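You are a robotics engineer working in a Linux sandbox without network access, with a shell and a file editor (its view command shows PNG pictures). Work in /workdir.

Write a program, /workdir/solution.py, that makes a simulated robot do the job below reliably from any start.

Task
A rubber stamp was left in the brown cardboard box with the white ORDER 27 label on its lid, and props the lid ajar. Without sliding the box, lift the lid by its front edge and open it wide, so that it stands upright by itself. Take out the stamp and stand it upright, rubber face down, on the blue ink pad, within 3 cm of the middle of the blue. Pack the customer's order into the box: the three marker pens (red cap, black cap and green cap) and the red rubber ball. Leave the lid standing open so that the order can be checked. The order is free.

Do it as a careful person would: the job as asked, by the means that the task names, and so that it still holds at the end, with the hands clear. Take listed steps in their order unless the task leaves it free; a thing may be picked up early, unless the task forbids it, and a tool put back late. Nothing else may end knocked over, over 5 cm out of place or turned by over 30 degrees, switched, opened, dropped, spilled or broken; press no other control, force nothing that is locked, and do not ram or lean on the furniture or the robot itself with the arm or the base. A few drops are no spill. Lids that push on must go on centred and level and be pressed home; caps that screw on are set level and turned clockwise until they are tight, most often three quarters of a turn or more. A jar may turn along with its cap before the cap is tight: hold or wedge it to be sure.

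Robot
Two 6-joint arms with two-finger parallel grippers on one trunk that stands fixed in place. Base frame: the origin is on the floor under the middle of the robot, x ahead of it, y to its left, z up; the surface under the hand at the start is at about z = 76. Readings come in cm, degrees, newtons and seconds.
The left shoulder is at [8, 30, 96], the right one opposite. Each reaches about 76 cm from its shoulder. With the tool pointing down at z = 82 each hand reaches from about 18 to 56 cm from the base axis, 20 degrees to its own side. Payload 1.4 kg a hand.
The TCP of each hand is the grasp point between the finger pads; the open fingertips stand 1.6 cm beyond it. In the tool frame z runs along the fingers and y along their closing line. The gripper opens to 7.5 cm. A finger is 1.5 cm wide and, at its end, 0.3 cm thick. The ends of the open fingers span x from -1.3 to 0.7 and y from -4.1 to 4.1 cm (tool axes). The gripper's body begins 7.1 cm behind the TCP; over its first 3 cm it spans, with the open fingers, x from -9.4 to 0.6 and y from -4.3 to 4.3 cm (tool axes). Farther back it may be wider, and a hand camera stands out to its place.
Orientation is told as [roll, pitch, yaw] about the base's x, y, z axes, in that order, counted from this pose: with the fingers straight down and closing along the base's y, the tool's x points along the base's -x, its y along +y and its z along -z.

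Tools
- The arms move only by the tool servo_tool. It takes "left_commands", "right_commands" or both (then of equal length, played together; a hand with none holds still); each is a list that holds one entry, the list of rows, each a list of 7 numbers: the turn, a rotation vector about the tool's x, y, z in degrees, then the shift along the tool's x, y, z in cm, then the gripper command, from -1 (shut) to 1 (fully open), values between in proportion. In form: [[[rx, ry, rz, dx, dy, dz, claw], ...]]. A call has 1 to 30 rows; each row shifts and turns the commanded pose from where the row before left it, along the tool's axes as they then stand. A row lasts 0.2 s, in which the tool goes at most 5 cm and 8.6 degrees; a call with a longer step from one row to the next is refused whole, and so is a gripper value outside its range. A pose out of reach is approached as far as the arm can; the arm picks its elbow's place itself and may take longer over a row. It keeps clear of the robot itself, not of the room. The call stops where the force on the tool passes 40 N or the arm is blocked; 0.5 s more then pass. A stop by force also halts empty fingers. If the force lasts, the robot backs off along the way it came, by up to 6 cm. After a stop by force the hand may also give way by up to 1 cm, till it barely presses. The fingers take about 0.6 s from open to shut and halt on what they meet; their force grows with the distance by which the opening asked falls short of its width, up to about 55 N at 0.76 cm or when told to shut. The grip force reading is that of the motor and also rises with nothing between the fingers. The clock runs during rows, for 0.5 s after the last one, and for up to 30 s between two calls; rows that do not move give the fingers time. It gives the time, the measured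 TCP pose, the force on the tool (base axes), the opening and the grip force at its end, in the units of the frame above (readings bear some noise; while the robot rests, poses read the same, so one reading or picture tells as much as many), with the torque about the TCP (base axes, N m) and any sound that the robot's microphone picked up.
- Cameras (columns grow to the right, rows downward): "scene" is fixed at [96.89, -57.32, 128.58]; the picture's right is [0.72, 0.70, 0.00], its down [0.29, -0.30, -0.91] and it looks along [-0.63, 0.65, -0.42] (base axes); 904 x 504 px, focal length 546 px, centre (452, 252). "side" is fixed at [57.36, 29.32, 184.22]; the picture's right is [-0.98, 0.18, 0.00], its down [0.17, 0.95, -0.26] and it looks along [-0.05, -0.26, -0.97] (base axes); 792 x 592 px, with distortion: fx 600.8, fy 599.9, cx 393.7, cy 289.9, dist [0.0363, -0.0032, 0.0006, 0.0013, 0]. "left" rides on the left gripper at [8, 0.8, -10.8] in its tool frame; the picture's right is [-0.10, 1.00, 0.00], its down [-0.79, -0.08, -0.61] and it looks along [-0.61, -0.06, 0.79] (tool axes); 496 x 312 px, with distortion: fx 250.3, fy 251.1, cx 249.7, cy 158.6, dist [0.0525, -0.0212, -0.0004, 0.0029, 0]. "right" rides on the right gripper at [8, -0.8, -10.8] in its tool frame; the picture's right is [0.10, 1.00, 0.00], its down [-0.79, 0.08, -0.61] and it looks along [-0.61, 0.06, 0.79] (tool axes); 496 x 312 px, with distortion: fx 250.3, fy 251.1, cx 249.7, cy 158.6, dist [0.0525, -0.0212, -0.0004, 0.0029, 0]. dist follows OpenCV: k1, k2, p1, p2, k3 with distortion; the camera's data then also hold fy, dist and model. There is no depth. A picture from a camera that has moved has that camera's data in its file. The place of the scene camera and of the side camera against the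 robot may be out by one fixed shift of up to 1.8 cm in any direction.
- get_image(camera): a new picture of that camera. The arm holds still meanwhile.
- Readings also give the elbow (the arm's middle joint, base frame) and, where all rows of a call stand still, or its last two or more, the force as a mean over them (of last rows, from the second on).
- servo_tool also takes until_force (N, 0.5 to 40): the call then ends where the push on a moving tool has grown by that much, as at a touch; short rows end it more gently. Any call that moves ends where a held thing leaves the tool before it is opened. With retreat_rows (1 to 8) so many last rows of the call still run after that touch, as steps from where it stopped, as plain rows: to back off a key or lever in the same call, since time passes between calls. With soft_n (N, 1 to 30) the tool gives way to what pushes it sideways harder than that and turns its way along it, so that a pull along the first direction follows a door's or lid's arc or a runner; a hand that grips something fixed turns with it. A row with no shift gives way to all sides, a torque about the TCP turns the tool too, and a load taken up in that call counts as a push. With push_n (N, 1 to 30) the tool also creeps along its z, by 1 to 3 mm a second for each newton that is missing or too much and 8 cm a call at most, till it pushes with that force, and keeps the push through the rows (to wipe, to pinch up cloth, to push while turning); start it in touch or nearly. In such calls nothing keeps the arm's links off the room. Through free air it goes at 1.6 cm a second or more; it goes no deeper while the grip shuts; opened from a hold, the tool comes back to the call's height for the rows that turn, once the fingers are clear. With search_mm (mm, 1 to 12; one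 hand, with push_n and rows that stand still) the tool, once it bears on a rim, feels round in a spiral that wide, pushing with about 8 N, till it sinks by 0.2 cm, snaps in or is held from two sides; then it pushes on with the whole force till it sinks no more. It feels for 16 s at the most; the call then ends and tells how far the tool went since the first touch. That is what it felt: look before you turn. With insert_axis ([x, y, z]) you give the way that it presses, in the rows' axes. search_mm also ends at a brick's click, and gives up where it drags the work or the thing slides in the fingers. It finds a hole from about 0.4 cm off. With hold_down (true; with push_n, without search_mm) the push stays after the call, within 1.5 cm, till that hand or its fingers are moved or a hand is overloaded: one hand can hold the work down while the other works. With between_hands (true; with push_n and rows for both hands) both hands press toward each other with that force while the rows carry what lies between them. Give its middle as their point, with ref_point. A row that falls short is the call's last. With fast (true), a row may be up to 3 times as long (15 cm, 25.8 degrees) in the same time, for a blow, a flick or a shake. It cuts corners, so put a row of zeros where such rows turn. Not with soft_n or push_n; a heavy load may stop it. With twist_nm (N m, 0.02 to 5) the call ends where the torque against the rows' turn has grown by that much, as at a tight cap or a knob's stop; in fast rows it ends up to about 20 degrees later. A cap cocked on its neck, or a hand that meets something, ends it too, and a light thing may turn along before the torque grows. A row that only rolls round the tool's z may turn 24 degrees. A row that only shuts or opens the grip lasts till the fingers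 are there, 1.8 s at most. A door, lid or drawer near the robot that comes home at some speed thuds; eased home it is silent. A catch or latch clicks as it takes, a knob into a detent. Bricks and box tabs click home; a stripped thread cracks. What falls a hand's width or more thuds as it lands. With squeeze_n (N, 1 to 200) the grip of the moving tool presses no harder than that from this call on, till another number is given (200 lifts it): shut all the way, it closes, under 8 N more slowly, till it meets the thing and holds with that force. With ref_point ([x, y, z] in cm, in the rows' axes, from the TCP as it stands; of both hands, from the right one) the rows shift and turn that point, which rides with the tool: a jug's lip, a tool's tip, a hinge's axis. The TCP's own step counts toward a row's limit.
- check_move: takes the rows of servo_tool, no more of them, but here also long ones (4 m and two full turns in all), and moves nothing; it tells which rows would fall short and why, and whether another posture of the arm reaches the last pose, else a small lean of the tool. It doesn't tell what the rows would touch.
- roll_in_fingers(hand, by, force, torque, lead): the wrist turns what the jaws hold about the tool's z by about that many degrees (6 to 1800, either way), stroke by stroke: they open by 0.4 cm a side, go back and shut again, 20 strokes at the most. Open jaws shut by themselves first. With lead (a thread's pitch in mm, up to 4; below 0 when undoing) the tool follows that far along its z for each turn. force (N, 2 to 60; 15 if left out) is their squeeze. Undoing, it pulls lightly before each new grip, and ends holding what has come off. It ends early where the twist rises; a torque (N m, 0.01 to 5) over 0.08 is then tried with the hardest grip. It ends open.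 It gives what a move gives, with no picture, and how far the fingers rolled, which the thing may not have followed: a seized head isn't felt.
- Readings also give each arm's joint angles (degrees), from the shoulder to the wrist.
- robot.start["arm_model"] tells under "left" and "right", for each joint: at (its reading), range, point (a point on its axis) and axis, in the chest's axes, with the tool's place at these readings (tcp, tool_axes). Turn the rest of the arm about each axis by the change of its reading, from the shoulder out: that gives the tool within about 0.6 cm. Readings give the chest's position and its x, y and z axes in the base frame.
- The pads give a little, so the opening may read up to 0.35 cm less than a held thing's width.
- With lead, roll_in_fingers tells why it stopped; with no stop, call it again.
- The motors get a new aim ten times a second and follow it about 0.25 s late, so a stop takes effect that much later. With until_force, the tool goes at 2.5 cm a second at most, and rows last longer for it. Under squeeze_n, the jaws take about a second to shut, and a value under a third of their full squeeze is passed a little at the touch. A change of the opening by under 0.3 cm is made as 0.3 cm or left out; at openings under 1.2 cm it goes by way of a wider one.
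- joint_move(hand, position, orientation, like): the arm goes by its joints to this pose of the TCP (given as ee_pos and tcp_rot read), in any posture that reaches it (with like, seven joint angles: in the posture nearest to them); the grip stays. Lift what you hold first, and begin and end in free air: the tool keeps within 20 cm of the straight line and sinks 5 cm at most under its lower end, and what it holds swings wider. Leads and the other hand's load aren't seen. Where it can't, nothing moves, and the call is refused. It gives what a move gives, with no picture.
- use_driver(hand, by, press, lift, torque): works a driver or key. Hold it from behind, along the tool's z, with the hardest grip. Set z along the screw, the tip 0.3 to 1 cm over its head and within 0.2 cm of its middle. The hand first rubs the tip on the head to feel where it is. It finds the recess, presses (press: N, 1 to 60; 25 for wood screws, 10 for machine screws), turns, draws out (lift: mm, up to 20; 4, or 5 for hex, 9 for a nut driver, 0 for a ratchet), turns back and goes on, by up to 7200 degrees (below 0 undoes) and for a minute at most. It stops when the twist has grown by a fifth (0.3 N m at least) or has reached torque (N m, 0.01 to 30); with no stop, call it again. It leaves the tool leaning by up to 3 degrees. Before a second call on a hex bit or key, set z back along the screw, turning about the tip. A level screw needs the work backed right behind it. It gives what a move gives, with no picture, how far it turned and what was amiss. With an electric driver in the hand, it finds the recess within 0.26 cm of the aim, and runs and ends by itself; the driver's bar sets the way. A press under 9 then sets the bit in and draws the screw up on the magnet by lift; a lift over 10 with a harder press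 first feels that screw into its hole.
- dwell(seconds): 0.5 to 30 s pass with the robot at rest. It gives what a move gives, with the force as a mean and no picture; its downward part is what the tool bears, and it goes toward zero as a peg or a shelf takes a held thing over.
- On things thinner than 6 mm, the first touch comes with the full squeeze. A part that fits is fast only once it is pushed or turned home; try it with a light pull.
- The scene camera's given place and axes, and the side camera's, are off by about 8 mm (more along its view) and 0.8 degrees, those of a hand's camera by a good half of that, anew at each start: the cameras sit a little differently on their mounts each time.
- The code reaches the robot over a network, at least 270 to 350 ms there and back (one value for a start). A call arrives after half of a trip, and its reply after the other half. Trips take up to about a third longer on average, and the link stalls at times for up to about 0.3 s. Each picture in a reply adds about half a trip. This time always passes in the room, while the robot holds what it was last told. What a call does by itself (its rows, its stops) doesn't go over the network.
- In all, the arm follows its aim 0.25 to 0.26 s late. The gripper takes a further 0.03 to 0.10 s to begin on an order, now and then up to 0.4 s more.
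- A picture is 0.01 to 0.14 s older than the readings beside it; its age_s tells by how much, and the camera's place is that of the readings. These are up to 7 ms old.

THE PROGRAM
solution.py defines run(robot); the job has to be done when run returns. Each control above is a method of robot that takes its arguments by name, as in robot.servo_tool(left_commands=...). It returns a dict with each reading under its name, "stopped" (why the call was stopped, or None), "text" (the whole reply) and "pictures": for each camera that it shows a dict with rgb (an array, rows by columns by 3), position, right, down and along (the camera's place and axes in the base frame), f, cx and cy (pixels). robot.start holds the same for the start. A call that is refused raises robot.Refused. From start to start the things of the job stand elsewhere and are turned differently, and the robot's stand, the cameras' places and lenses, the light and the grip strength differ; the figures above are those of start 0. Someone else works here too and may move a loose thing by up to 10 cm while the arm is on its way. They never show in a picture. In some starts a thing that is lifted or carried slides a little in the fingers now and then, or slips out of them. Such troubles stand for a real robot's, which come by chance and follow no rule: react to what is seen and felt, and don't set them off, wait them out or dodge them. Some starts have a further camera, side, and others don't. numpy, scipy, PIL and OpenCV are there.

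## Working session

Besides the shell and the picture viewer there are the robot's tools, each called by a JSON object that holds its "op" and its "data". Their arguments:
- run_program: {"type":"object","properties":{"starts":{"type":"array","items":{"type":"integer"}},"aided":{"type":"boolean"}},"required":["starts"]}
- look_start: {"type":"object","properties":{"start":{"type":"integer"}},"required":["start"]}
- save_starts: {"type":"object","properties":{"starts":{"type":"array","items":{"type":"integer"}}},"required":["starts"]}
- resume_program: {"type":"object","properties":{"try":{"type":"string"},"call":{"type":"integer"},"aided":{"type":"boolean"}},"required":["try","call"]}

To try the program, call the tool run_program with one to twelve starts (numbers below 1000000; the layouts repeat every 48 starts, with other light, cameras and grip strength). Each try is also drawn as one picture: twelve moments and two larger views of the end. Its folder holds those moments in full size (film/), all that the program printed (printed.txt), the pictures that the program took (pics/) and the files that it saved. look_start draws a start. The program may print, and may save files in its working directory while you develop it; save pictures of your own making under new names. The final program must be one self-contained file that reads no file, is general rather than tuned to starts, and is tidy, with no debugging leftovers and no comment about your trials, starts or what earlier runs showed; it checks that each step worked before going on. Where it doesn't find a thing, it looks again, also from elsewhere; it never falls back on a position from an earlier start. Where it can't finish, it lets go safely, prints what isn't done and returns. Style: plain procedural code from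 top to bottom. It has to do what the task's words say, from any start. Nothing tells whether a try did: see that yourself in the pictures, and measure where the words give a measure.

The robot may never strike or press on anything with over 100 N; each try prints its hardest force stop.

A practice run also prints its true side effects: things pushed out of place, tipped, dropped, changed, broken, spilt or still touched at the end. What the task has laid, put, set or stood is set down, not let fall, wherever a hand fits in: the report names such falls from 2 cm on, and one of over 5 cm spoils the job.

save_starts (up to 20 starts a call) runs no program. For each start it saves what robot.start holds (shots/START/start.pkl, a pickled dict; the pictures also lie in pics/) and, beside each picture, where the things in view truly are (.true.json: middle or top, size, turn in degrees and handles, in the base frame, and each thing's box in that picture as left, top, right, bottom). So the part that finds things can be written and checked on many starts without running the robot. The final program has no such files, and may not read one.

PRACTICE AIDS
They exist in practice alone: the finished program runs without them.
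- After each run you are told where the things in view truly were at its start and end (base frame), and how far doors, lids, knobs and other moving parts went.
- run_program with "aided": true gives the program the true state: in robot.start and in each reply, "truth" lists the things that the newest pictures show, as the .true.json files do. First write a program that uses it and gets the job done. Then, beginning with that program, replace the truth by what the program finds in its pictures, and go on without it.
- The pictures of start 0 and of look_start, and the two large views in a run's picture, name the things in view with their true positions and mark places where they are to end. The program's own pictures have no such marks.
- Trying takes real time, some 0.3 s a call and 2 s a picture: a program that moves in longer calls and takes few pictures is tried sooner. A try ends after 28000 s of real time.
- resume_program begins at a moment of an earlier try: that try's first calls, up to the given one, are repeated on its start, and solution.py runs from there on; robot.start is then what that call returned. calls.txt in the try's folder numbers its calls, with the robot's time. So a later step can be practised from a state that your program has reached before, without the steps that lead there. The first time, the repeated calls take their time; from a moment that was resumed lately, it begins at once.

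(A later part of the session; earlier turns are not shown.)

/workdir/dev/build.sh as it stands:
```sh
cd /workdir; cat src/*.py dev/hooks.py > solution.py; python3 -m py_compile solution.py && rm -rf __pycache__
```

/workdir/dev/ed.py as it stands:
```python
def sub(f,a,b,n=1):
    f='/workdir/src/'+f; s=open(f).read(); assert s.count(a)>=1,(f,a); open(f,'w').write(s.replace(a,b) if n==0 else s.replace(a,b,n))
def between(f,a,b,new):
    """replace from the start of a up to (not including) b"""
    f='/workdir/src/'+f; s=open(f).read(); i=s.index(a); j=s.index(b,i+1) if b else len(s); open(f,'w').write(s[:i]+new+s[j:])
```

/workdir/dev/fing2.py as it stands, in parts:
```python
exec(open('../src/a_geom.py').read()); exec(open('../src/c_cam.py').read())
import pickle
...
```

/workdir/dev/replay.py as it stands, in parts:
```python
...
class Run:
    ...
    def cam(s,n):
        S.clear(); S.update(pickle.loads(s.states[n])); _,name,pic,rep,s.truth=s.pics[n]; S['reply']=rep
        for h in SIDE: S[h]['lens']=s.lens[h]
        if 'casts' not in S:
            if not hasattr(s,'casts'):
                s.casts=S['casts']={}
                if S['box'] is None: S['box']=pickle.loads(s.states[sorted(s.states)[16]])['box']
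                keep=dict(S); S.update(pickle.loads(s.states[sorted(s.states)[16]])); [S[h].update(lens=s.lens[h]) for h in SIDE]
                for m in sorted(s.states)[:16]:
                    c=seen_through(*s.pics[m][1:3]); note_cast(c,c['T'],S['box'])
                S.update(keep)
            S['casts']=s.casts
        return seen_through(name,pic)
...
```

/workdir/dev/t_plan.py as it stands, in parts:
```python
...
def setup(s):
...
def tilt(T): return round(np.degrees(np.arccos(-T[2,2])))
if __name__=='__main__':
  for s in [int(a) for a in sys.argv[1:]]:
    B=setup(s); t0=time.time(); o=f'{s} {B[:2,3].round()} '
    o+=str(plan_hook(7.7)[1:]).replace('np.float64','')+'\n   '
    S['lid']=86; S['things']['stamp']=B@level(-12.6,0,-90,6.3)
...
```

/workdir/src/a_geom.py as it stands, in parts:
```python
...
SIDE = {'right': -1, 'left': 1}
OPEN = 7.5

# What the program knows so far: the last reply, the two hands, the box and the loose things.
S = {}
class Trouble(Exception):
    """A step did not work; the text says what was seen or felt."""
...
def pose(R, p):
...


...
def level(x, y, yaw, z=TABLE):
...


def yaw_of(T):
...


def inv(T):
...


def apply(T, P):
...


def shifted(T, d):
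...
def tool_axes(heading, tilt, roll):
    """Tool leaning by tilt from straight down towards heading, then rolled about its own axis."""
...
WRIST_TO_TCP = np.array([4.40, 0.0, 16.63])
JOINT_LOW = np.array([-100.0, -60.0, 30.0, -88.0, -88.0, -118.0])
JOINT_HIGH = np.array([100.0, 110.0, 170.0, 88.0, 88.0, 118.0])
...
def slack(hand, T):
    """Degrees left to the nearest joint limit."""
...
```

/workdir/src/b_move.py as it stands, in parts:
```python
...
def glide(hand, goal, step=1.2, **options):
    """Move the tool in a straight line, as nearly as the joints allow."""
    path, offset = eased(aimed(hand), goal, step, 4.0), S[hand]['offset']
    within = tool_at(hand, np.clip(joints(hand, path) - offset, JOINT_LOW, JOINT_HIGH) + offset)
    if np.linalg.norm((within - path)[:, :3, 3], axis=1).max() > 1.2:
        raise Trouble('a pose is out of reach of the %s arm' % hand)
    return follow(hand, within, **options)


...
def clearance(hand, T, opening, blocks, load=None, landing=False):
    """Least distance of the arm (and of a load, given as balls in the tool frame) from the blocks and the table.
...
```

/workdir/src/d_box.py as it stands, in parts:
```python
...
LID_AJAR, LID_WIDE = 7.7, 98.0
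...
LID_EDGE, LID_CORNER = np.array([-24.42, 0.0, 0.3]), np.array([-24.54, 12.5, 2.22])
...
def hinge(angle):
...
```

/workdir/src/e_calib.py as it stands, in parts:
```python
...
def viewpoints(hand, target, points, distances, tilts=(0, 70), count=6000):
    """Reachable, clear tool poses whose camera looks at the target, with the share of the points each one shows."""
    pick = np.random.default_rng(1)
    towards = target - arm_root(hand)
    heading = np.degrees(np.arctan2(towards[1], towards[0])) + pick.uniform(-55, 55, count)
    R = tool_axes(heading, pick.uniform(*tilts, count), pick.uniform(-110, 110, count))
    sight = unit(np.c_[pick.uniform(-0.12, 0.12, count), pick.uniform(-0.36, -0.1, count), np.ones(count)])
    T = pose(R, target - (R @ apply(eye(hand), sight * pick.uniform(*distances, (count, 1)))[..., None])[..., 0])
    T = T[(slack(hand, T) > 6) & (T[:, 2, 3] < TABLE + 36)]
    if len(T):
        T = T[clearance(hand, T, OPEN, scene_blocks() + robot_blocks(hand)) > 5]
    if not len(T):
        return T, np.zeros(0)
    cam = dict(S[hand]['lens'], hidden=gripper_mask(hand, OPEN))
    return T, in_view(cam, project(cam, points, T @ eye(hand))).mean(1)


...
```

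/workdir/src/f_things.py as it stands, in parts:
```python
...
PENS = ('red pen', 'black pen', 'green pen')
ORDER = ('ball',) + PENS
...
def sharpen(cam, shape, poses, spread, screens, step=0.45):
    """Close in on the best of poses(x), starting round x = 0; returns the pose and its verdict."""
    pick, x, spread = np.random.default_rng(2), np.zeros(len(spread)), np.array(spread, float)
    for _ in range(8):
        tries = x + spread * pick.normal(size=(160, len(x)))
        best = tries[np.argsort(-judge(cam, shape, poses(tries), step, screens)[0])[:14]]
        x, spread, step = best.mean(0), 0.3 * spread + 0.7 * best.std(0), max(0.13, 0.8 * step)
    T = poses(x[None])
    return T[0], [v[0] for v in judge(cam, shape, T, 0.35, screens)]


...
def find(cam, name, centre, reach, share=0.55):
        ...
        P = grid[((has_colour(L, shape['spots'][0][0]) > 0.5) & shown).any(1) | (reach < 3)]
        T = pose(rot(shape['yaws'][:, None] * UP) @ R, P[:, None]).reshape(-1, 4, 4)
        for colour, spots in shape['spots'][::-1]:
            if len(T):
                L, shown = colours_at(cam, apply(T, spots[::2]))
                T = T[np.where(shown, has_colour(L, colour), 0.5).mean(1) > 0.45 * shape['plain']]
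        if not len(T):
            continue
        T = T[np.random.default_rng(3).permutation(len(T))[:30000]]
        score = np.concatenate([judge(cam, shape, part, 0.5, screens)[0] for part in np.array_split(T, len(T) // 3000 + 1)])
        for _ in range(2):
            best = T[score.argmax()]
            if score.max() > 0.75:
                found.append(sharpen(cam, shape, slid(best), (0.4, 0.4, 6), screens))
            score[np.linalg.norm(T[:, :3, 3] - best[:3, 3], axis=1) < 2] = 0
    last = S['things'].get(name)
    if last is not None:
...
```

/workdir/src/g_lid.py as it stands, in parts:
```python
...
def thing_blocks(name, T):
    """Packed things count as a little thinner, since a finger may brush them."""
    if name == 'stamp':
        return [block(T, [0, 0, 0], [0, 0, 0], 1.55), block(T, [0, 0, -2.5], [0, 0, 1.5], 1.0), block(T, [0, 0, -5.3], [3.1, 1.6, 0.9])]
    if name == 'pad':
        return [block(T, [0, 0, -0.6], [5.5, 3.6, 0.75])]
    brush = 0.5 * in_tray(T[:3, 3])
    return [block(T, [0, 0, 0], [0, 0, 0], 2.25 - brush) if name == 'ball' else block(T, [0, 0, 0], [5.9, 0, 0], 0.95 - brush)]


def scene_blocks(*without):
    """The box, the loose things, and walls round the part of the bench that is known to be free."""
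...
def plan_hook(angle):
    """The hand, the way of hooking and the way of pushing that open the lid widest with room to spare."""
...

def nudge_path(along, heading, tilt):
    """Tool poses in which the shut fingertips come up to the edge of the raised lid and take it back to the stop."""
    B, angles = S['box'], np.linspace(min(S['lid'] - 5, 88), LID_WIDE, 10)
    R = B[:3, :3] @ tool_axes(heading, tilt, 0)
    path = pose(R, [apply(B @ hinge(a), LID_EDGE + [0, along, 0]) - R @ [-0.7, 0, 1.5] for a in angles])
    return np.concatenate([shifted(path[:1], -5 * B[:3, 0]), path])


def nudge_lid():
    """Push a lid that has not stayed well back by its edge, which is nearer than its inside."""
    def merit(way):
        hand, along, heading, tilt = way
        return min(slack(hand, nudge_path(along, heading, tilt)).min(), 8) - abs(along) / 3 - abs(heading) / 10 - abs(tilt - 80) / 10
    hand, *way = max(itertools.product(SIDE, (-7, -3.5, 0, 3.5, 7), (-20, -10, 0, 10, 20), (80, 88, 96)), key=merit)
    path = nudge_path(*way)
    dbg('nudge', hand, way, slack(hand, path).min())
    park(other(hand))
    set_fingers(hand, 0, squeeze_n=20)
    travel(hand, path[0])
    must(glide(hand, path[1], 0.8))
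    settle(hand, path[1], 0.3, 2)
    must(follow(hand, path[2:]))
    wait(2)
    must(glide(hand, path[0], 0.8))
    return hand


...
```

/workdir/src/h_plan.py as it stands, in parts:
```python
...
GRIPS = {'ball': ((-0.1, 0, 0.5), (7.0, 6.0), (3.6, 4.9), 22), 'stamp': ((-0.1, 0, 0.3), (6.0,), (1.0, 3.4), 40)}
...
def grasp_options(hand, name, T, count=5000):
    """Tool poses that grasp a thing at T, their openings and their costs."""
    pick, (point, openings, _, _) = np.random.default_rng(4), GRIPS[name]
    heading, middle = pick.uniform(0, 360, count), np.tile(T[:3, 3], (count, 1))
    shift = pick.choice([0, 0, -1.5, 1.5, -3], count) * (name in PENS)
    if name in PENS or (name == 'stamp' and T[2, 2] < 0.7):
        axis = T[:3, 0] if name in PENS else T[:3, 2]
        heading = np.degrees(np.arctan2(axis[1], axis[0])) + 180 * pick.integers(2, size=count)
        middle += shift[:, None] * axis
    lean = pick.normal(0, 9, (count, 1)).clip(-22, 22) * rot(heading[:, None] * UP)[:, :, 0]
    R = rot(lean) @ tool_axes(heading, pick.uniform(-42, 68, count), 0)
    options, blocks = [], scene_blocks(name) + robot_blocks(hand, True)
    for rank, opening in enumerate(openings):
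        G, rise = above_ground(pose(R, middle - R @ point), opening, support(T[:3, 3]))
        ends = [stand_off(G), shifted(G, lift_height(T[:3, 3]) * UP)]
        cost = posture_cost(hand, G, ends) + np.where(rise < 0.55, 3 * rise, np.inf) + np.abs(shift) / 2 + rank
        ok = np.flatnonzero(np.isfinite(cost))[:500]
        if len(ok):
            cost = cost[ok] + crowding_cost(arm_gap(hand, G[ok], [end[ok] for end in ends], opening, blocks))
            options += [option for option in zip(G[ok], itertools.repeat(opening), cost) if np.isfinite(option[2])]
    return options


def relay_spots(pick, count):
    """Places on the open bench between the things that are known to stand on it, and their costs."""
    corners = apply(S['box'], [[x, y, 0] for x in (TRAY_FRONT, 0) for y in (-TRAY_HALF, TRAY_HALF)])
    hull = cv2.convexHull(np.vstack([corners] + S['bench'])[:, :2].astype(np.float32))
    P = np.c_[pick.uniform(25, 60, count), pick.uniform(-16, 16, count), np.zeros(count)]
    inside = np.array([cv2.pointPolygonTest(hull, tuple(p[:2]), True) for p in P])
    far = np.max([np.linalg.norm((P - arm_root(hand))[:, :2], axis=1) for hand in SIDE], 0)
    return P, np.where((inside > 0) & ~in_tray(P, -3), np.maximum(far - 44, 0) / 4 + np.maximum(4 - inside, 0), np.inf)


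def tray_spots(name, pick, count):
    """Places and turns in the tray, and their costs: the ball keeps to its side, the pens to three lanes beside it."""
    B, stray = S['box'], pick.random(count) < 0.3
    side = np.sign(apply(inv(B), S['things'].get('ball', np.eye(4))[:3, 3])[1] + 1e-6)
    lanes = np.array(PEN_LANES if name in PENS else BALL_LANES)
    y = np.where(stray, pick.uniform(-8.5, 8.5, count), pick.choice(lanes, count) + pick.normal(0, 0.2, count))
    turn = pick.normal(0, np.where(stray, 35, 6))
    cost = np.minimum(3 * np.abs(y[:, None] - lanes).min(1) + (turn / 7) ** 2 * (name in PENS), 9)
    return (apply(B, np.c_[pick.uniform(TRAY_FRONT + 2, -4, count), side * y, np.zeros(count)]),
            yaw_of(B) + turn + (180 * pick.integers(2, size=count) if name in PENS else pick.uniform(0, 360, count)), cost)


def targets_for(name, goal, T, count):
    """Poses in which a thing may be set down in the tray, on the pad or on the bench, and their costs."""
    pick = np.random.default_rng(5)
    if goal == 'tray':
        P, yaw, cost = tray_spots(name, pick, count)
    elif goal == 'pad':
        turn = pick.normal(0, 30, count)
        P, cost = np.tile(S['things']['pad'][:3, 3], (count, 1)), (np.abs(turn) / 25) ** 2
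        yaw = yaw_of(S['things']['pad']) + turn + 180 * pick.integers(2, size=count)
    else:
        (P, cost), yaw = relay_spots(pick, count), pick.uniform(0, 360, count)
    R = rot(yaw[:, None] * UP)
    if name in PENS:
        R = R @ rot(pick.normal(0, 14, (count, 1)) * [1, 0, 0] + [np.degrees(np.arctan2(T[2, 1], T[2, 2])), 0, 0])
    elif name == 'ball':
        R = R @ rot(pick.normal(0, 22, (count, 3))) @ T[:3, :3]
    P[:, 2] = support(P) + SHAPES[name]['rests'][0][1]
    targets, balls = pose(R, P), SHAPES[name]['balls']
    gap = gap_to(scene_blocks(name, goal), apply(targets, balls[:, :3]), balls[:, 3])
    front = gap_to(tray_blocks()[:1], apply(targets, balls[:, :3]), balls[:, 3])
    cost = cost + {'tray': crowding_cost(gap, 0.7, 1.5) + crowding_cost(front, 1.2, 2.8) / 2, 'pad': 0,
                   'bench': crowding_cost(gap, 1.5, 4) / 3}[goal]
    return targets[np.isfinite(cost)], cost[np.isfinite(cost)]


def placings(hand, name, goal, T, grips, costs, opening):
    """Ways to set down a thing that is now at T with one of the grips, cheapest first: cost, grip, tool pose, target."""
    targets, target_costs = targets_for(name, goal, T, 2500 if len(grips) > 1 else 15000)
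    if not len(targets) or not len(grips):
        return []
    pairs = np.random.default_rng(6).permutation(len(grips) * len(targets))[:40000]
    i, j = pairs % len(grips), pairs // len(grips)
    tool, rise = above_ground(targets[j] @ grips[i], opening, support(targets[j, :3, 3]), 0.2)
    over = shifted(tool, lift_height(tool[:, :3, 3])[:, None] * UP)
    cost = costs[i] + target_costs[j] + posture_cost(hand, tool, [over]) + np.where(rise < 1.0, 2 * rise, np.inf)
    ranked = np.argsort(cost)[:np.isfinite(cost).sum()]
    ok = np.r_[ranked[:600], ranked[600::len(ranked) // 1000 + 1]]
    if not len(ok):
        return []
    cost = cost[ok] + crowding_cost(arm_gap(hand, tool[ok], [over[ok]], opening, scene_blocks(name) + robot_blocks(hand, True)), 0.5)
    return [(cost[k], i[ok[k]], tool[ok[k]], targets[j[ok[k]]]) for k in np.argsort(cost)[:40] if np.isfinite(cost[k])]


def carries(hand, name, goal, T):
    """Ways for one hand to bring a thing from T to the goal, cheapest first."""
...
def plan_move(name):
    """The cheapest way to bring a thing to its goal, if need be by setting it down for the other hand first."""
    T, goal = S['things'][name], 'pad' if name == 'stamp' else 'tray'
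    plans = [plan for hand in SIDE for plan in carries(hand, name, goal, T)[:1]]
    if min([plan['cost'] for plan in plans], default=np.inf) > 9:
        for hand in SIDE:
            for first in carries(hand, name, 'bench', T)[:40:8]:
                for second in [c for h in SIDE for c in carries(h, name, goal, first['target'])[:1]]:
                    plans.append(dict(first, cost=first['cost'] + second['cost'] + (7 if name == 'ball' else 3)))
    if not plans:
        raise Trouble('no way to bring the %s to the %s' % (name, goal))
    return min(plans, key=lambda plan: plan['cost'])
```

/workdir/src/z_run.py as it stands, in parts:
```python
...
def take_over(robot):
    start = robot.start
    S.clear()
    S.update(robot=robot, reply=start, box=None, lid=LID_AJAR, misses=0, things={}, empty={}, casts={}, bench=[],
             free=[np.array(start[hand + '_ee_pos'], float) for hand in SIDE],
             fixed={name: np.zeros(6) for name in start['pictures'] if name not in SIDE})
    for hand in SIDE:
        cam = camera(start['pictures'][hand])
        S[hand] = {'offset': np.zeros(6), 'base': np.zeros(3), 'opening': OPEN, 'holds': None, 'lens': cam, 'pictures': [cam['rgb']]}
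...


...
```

```bash
cd /workdir; python3 - <<'E'
exec(open('/workdir/dev/ed.py').read())
sub('a_geom.py',"[-100.0, -60.0, 30.0,","[-100.0, -60.0, 35.0,")
sub('a_geom.py',"JOINT_LOW = np.array","# The elbow is kept well bent, since a nearly straight arm sags and swings.\nJOINT_LOW = np.array")
sub('b_move.py',"JOINT_LOW, JOINT_HIGH) + offset)","JOINT_LOW - [0, 0, 6, 0, 0, 0], JOINT_HIGH) + offset)")
between('g_lid.py','def nudge_path','    dbg(\'nudge\'','''def nudge_path(hand, along, heading, tilt):
    """Tool poses in which the shut fingertips come up to the edge of the raised lid and take it back, as far as they reach."""
    B, angles = S['box'], np.arange(LID_WIDE, min(S['lid'] - 7, 86), -2.0)[::-1]
    R = B[:3, :3] @ tool_axes(heading, tilt, 0)
    path = pose(R, [apply(B @ hinge(a), LID_EDGE + [0, along, 0]) - R @ [-0.7, 0, 1.5] for a in angles])
    path = np.concatenate([shifted(path[:1], -5 * B[:3, 0]), path])
    return path[np.minimum.accumulate(slack(hand, path)) > 0]


def nudge_lid():
    """Push a lid that has not stayed well back by its edge, which is nearer than its inside."""
    def merit(way):
        path, (hand, along, heading, tilt) = nudge_path(*way), way
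        return 6 * len(path) + slack(hand, path).min(initial=8) / 2 - abs(along) / 3 - abs(heading) / 10 - abs(tilt - 80) / 10
    way = max(itertools.product(SIDE, (-8.5, -4, 0, 4, 8.5), (-20, -10, 0, 10, 20), (80, 88, 96)), key=merit)
    hand, path = way[0], nudge_path(*way)
    if len(path) < 4:
        raise Trouble('the edge of the raised lid is out of reach')
''')
sub('g_lid.py',"dbg('nudge', hand, way, slack(hand, path).min())","dbg('nudge', way, len(path), slack(hand, path).min())")
E
sh dev/build.sh; cat > dev/t17.py <<'E'
exec(open('/workdir/dev/t_plan.py').read().split("if __name__")[0])
def dbg(*a): print('   ',*a)
for s in (8,18,14,0,2,28):
  for dx in (0,2.5):
    B=setup(s); S['box']=shifted(B,[dx,0,0]); S['misses']=0
    print(s,S['box'][:2,3].round(1),str(plan_hook(7.7)).replace('np.float64',''))
    for S['lid'] in (60,80):
        def merit(way):
            path, (hand, along, heading, tilt) = nudge_path(*way), way
            return 6 * len(path) + slack(hand, path).min(initial=8) / 2 - abs(along) / 3 - abs(heading) / 10 - abs(tilt - 80) / 10
        way = max(itertools.product(SIDE, (-8.5, -4, 0, 4, 8.5), (-20, -10, 0, 10, 20), (80, 88, 96)), key=merit)
        p=nudge_path(*way); e=apply(inv(S['box'])@p[-1],[-.7,0,1.5]); print('     ',S['lid'],way,len(p),round(slack(way[0],p).min(),1),round(np.degrees(np.arctan2(e[2],-e[0]))),round(clearance(way[0],p[0],0,scene_blocks()),1),end=';')
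    print()
E
python3 dev/t17.py; python3 dev/t_plan.py 8 18 14 31 33 21
```

```text
8 [76.6 -5. ] ('right', (-7.5, 0, 76, 90), (-7.5, 20, 94, 90), (89.0))
      60 ('right', -4, 10, 96) 24 9.1 99 5.9;      80 ('right', -4, 10, 96) 14 9.1 99 5.4;
8 [79.1 -5. ] ('right', (-7.5, 0, 76, -90), (-7.5, 0, 94, -90), (82.0))
      60 ('right', -8.5, 10, 96) 23 5.3 97 6.0;      80 ('right', -8.5, 10, 96) 13 5.3 97 5.4;
18 [ 76.6 -10. ] ('right', (-7.5, 0, 76, 90), (-7.5, 20, 94, 90), (92.0))
      60 ('right', -4, 0, 88) 24 8.3 99 7.3;      80 ('right', -4, 0, 88) 14 8.3 99 7.2;
18 [ 79.1 -10. ] ('right', (-7.5, 0, 76, 90), (-7.5, 20, 94, 90), (85.0))
      60 ('right', -8.5, 10, 96) 24 6.2 99 6.0;      80 ('right', -8.5, 10, 96) 14 6.2 99 5.4;
14 [ 76.6 -15. ] ('right', (-4, 0, 76, 90), (-4, 20, 94, 90), (93.0))
      60 ('right', 0, 0, 88) 24 10.5 99 7.3;      80 ('right', 0, 0, 88) 14 10.5 99 7.2;
14 [ 79.1 -15. ] ('right', (-7.5, 0, 72, -90), (-7.5, -10, 94, -90), (87.0))
      60 ('right', -8.5, 0, 96) 24 9.5 99 6.2;      80 ('right', -8.5, 0, 96) 14 10.5 99 5.4;
0 [ 71.6 -10. ] ('right', (0, 0, 76, 90), (0, 10, 94, 90), (98.0))
      60 ('right', 0, 0, 80) 24 21.1 99 7.4;      80 ('right', 0, 0, 80) 14 21.1 99 7.5;
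0 [ 74.1 -10. ] ('right', (-7.5, 0, 76, 90), (-7.5, 10, 94, 90), (98.0))
      60 ('right', 0, 0, 88) 24 16.8 99 7.3;      80 ('right', 0, 0, 88) 14 16.8 99 7.2;
2 [ 66.6 -10. ] ('right', (0, 0, 76, 90), (0, 0, 82, 90), (98.0))
      60 ('right', 0, 0, 80) 24 31.1 99 7.4;      80 ('right', 0, 0, 80) 14 43.2 99 7.5;
2 [ 69.1 -10. ] ('right', (0, 0, 76, 90), (0, 0, 88, 90), (98.0))
      60 ('right', 0, 0, 80) 24 33.2 99 7.4;      80 ('right', 0, 0, 80) 14 33.2 99 7.5;
28 [ 50.7 -57.7] ('right', (7.5, 0, 76, 90), (7.5, 0, 82, 90), (98.0))
      60 ('right', 0, -10, 80) 24 10.3 99 7.4;      80 ('right', 0, 0, 80) 14 22.2 99 7.5;
28 [ 53.2 -57.7] ('right', (4, 0, 76, 90), (4, 0, 82, 90), (98.0))
      60 ('right', 0, 0, 80) 24 10.0 99 7.4;      80 ('right', 0, 0, 80) 14 27.0 99 7.5;
8 [77. -5.] ((-7.5, 0, 76, 90), (-7.5, 20, 94, 90), (89.0))
   sta l p c7.9 t60 (-32,53,-142); bal l t c13.8 t14 (-14,7,-115); red r t c7.7 t47 (-14,-5,0); bla l t c12.2 t44 (-13,-1,-179); gre r t c9.6 t47 (-14,2,-0);  22s
18 [ 77. -10.] ((-7.5, 0, 76, 90), (-7.5, 20, 94, 90), (92.0))
   sta l p c10.4 t68 (-21,49,-57); bal r t c7.5 t47 (-14,7,10); red r t c5.0 t36 (-12,-1,4); bla l b c18.9 t6 (-28,16,66); bla r t c7.7 t39 (-13,-5,4); gre r t c8.1 t33 (-14,2,0);  19s
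14 [ 77. -15.] ((-4, 0, 76, 90), (-4, 20, 94, 90), (93.0))
   sta r b c11.9 t38 (-29,16,-5); sta l p c1.6 t20 (-21,40,-12); bal r t c16.8 t53 (-12,7,-5); red r t c4.2 t30 (-14,-5,0); bla r t c13.2 t41 (-14,2,-177); gre r t c7.1 t36 (-12,-1,-0);  37s
31 [ 77. -10.] ((-7.5, 0, 76, 90), (-7.5, 20, 94, 90), (92.0))
   sta l p c10.4 t68 (-16,47,-94); bal l t c19.4 t31 (-17,0,-20); red r t c5.9 t37 (-14,-5,0); bla l b c24.0 t9 (-28,16,66); bla r t c12.0 t40 (-9,2,-5); gre r t c12.5 t38 (-9,-1,-0);  46s
33 [77. -5.] ((-7.5, 0, 76, 90), (-7.5, 20, 94, 90), (89.0))
   sta l p c7.1 t60 (-18,50,-51); bal l t c16.0 t23 (-14,7,-119); red r t c7.6 t43 (-11,-1,-0); bla l t c13.1 t42 (-14,2,179); gre r t c6.5 t38 (-14,-5,0);  19s
21 [ 77. -10.] ((-7.5, 0, 76, 90), (-7.5, 20, 94, 90), (92.0))
   sta l p c10.5 t68 (-19,51,-41); bal l t c16.4 t44 (-14,5,-65); red r t c4.7 t37 (-14,-5,0); bla l b c16.8 t8 (-28,16,66); bla r t c7.2 t32 (-14,-1,-2); FAIL green pen;  36s
```

```bash
cd /workdir; cat > dev/t18.py <<'E'
# t18.py dx starts : plan the whole job with everything dx farther
exec(open('/workdir/dev/t_plan.py').read().split("if __name__")[0])
dx=float(sys.argv[1])
for s in [int(a) for a in sys.argv[2:]]:
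    setup(s); B=S['box']=shifted(S['box'],[dx,0,0]); S['things']={n:shifted(T,[dx,0,0]) for n,T in S['things'].items()}; S['bench']=[T[:3,3] for T in S['things'].values()]
    t0=time.time(); o=f'{s} {B[:2,3].round()} '
    S['lid']=92; S['things']['stamp']=B@level(-12.6,0,-90,6.3)
    for name in ('stamp',)+ORDER:
        o+=name[:3]+' '
        for k in range(3):
            try: p=plan_move(name)
            except Trouble as e: o+=f'FAIL'; S['things'].pop(name); break
            S['things'][name]=p['target']; Q=inv(B)@p['target']
            o+=f"{p['hand'][0]}{p['cost']:.0f}"+(f"({Q[0,3]:.0f},{Q[1,3]:.0f},{(yaw_of(Q)+90)%180-90:.0f})" if p['goal']=='tray' else '')
            if p['goal']!='bench': break
        o+='; '
    print(o,'%.0fs'%(time.time()-t0),flush=True)
E
export OMP_NUM_THREADS=1 OPENBLAS_NUM_THREADS=1; (python3 dev/t18.py 2 6 8 14 18 20 21 23 > /tmp/a.txt &  python3 dev/t18.py 2 24 26 31 33 39 45 > /tmp/b.txt; wait); cat /tmp/a.txt /tmp/b.txt; grep -h "\] \(right\|left\) \[" runs/01[456]*/out.txt | sed 's/.*\] \(right\|left\) \[[^]]*\] \(\[[^]]*\]\).*\(\[[^]]*\]\) .*/\1 \2 \3/' | awk '/^left/{l=$0} /^right/{print l,$0}' | sed 's/  */ /g' | cut -c1-100 | tail -26
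```

```text
6 [ 79. -10.] sta r11l2; bal r9(-11,7,-6); red r6(-14,-5,0); bla l17r6(-14,2,-0); gre r8(-12,-1,4);  21s
8 [79. -5.] sta l9; bal l19(-13,1,-80); red r10(-14,-5,0); bla l25(-15,5,9); gre FAIL;  40s
14 [ 79. -15.] sta r13l2; bal l21r7(-13,6,-73); red r5(-14,-5,0); bla r16(-14,2,3); gre r7(-12,-1,-0);  27s
18 [ 79. -10.] sta r13l1; bal r9(-14,7,3); red r6(-12,-1,4); bla l20r8(-12,-5,-3); gre r8(-14,2,-0);  32s
20 [79. -5.] sta l8; bal r13(-17,6,-49); red r9(-11,-1,-0); bla l19r7(-13,-5,4); gre r11(-14,2,-0);  42s
21 [ 79. -10.] sta r13l2; bal l22r9(-10,7,-25); red r6(-14,-5,0); bla l18r6(-14,2,-6); gre r9(-13,-1,5);  40s
23 [ 79. -10.] sta l14; bal r10(-13,6,5); red r6(-11,-5,-3); bla l20r7(-14,2,3); gre r8(-12,-1,4);  31s
24 [ 79. -15.] sta r12l3; bal r7(-14,7,-12); red r5(-14,-5,0); bla r16(-14,2,3); gre r7(-12,-1,-0);  22s
26 [ 79. -15.] sta r11l2; bal r8(-14,7,53); red r5(-14,-5,0); bla r16(-14,2,3); gre r7(-12,-1,-0);  21s
31 [ 79. -10.] sta l14; bal l23r8(-16,7,-7); red r6(-13,-1,5); bla l21r8(-13,-5,-1); gre r9(-12,2,-4);  33s
33 [79. -5.] sta l8; bal l15(-13,7,55); red r9(-11,-1,-0); bla l20r7(-13,-5,4); gre r11(-14,2,-0);  33s
39 [ 79. -10.] sta r14l2; bal r14(-17,6,-49); red r5(-14,-5,0); bla l20r7(-13,-1,-4); gre r10(-12,2,-4);  39s
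45 [79. -5.] sta l9; bal r11(-16,6,-48); red r9(-11,-1,-0); bla l19r7(-14,-5,0); gre r12(-14,2,0);  43s
left [ 0.05 -0.03 -0.07] [ 71.37 -14.59 76.1 ] right [-0.03 0.01 -0.01] [ 71.81 -14.78 76.11]
left [-0.7 0.07 0. ] [72.49 -9.69 76.1 ] right [ 0.14 0.01 -0.03] [ 70.4 -10.33 76.1 ]
left [-1.17 0.18 -0.04] [71.48 -9.74 76.1 ] right [-0.07 0.01 -0.01] [72.37 -9.93 76.1 ]
left [-1.14 0.18 -0.09] [70.45 -4.95 76.1 ] right [-0.15 0. -0.02] [72.52 -4.79 76.11]
left [ 0.66 -0.43 -0.15] [72.08 -9.7 76.1 ] right [0. 0.01 0. ] [ 71.98 -10.04 76.1 ]
left [ 0.35 -0.11 -0.21] [ 75.59 -10.48 76.1 ] right [-0.02 0.01 0. ] [ 75.81 -10.72 76.1 ]
left [-0.16 -0.55 -0.09] [ 66.81 -10.22 76.1 ] right [ 0.03 0.01 -0.04] [ 66.3 -10.44 76.11]
left [ 0.31 0.12 -0.07] [71.06 -9.61 76.1 ] right [-0.03 0.02 0. ] [71.48 -9.9 76.1 ]
left [ 0.18 -0.06 -0.19] [ 71.33 -14.53 76.11] right [-0.03 0.01 -0.01] [ 71.74 -14.81 76.11]
left [-0.11 0.28 -0.16] [65.72 -9.7 76.1 ] right [-0.09 0. -0.02] [66.88 -9.63 76.11]
left [ 0.65 -0.45 -0.15] [ 72.19 -10.26 76.1 ] right [ 0.19 -0. -0.04] [ 69.87 -10.26 76.11]
left [ 0.78 -0.19 -0.1 ] [77.1 -9.72 76.1 ] right [0.03 0.01 0.02] [ 76.54 -10.16 76.1 ]
left [-0.48 0.06 -0.11] [75.74 -4.73 76.1 ] right [ 0.02 0.02 -0.02] [75.54 -5.12 76.11]
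left [ 0.47 -0.45 -0.11] [71.9 -5.74 76.1 ] right [ 0.05 -0.01 -0.01] [71.24 -5.61 76.1 ]
left [ 0.54 -0.53 -0.1 ] [ 71.96 -10.56 76.1 ] right [ 0.02 -0.02 -0. ] [ 71.71 -10.1 76.1 ]
left [ 0.31 0.13 -0.06] [71.06 -9.61 76.1 ] right [-0.03 0.01 0. ] [71.46 -9.89 76.1 ]
left [ 0.89 0.21 -0.09] [ 72.1 -14.52 76.1 ] right [ 0.01 0.01 -0. ] [ 71.97 -14.83 76.1 ]
left [ 0.29 -0.11 -0.15] [76.83 -4.89 76.1 ] right [0.01 0. 0.02] [76.68 -4.94 76.1 ]
left [-0.8 -0.05 0.08] [ 76.08 -14.69 76.1 ] right [-0.03 0.01 0. ] [ 76.52 -14.84 76.09]
left [-0.26 -0.48 -0.08] [ 75.8 -10.67 76.1 ] right [-0.05 -0. -0.01] [ 76.54 -10.56 76.1 ]
left [-0.76 0.29 -0.2 ] [74.75 -9.6 76.1 ] right [-0.02 0.01 -0.06] [74.99 -9.8 76.12]
left [ 0.18 -0.4 -0.17] [ 75.57 -10.12 76.1 ] right [ 0.01 -0.01 -0.02] [75.42 -9.8 76.11]
left [-0.37 0.35 -0.04] [ 76.34 -14.56 76.1 ] right [-0.03 0.01 -0.02] [ 76.66 -14.82 76.11]
left [ 3.05 0.07 -0.14] [ 77.67 -14.9 76.1 ] right [-0.09 0. 0. ] [ 78.72 -14.93 76.1 ]
left [-0.96 -0.04 0.03] [76.71 -9.28 76.1 ] right [ 0.02 0.01 -0. ] [76.26 -9.67 76.1 ]
left [-0.19 -0.04 -0.16] [74.59 -4.79 76.1 ] right [ 0. 0.01 -0.08] [74.58 -5. 76.12]
```

```bash
cd /workdir; python3 - <<'E'
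exec(open('/workdir/dev/ed.py').read())
import re,glob
sub('a_geom.py',"OPEN = 7.5\n","OPEN = 7.5\nPICK = np.random.default_rng(0)\n")
sub('e_calib.py',"    pick = np.random.default_rng(1)\n","")
sub('f_things.py',"pick, x, spread = np.random.default_rng(2), np.zeros(len(spread))","x, spread = np.zeros(len(spread))")
sub('f_things.py',"np.random.default_rng(3).permutation","PICK.permutation")
sub('h_plan.py',"pick, (point, openings, _, _) = np.random.default_rng(4), GRIPS[name]","point, openings, _, _ = GRIPS[name]")
sub('h_plan.py',"    pick = np.random.default_rng(5)\n","")
sub('h_plan.py',"np.random.default_rng(6).permutation","PICK.permutation")
for f in glob.glob('src/*.py'):
    s=open(f).read(); s=s.replace('pick, count)','count)').replace('(pick, count)','(count)'); s=re.sub(r'\bpick\.','PICK.',s); open(f,'w').write(s)
sub('h_plan.py',"cost = np.minimum(3 * np.abs(y[:, None] - lanes).min(1) + (turn / 7) ** 2 * (name in PENS), 9)",
 "astray = np.abs(y[:, None] - lanes).min(1)\n    cost = np.minimum(3 * astray + (turn / 7) ** 2, 12) if name in PENS else np.minimum(6 * astray, 20)")
sub('g_lid.py',"brush = 0.5 * in_tray","brush = S['brush'] * in_tray")
sub('z_run.py',"misses=0, ","misses=0, brush=0.5, ")
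between('h_plan.py',"    plans = [plan for hand in SIDE for plan in carries(hand, name, goal, T)[:1]]","    return min(plans","""    for brush in (0.5, 1.1):
        S['brush'] = brush
        plans = [plan for hand in SIDE for plan in carries(hand, name, goal, T)[:1]]
        if min([plan['cost'] for plan in plans], default=np.inf) > 9:
            for first in [plan for hand in SIDE for plan in carries(hand, name, 'bench', T)[:40:8]]:
                for second in [plan for hand in SIDE for plan in carries(hand, name, goal, first['target'])[:1]]:
                    plans.append(dict(first, cost=first['cost'] + second['cost'] + (7 if name == 'ball' else 3)))
        if plans:
            break
    else:
        raise Trouble('no way to bring the %s to the %s' % (name, goal))
""")
E
grep -n "pick" src/*.py; sh dev/build.sh; sed -i "s/^        if 'casts' not in S:/        S.setdefault('brush',.5); S.setdefault('misses',0)\n&/" dev/replay.py
export OMP_NUM_THREADS=1 OPENBLAS_NUM_THREADS=1; (python3 dev/t18.py 2 8 20 33 45 18 21 > /tmp/a.txt &  python3 dev/t18.py 0 8 21 31 14 0 28 2 > /tmp/b.txt; wait); cat /tmp/a.txt /tmp/b.txt
```

```text
src/j_carry.py:1:# ---------------------------------------------------------------- picking up and setting down
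src/j_carry.py:68:def pick_up(hand, name):
src/j_carry.py:194:    pick_up(plan['hand'], name)
8 [79. -5.] sta l9; bal l14(-14,6,85); red r9(-13,-1,-3); bla l21r8(-14,-5,-1); gre r10(-13,2,2);  35s
20 [79. -5.] sta l8; bal r14(-15,7,-19); red r9(-13,-5,-1); bla l17(-15,-1,-2); gre r12(-14,2,2);  31s
33 [79. -5.] sta l9; bal l25r9(-16,6,78); red r9(-10,-5,-1); bla l17(-13,-1,5); gre r11(-11,2,1);  38s
45 [79. -5.] sta l10; bal r12(-16,7,-10); red r9(-10,-5,-3); bla l19(-13,-1,-2); gre r11(-12,2,4);  38s
18 [ 79. -10.] sta r13l2; bal r9(-14,7,21); red r5(-14,-1,-4); bla l19r7(-14,-5,1); gre r9(-14,3,-3);  15s
21 [ 79. -10.] sta r13l2; bal l22r9(-12,7,-36); red r5(-13,-1,4); bla l19r8(-13,-5,-1); gre r7(-13,2,-2);  42s
8 [77. -5.] sta l7; bal l14(-15,7,53); red r7(-11,-1,0); bla l17(-14,2,6); gre r7(-13,-5,1);  16s
21 [ 77. -10.] sta l11; bal l20r8(-14,7,89); red r5(-13,-1,2); bla l17r7(-13,-5,1); gre r7(-14,3,0);  28s
31 [ 77. -10.] sta l11; bal l22r7(-14,7,-11); red r5(-14,-5,-2); bla l18r7(-13,-1,0); gre r8(-13,2,-4);  28s
14 [ 77. -15.] sta r12l2; bal l19r7(-12,7,20); red r5(-14,-5,3); bla r13(-14,2,1); gre r7(-14,-1,-0);  29s
0 [ 72. -10.] sta l7; bal r7(-13,7,27); red r4(-13,-1,-2); bla l13(-15,2,-6); gre r6(-13,-5,2);  17s
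28 [ 51. -58.] sta r4; bal r3(-17,7,74); red r3(-14,2,-5); bla r2(-12,-5,-5); gre r4(-14,-1,-6);  4s
2 [ 67. -10.] sta l5; bal l7(-16,6,14); red r3(-12,-5,2); bla r9(-12,-1,-3); gre r7(-11,2,-2);  19s
```

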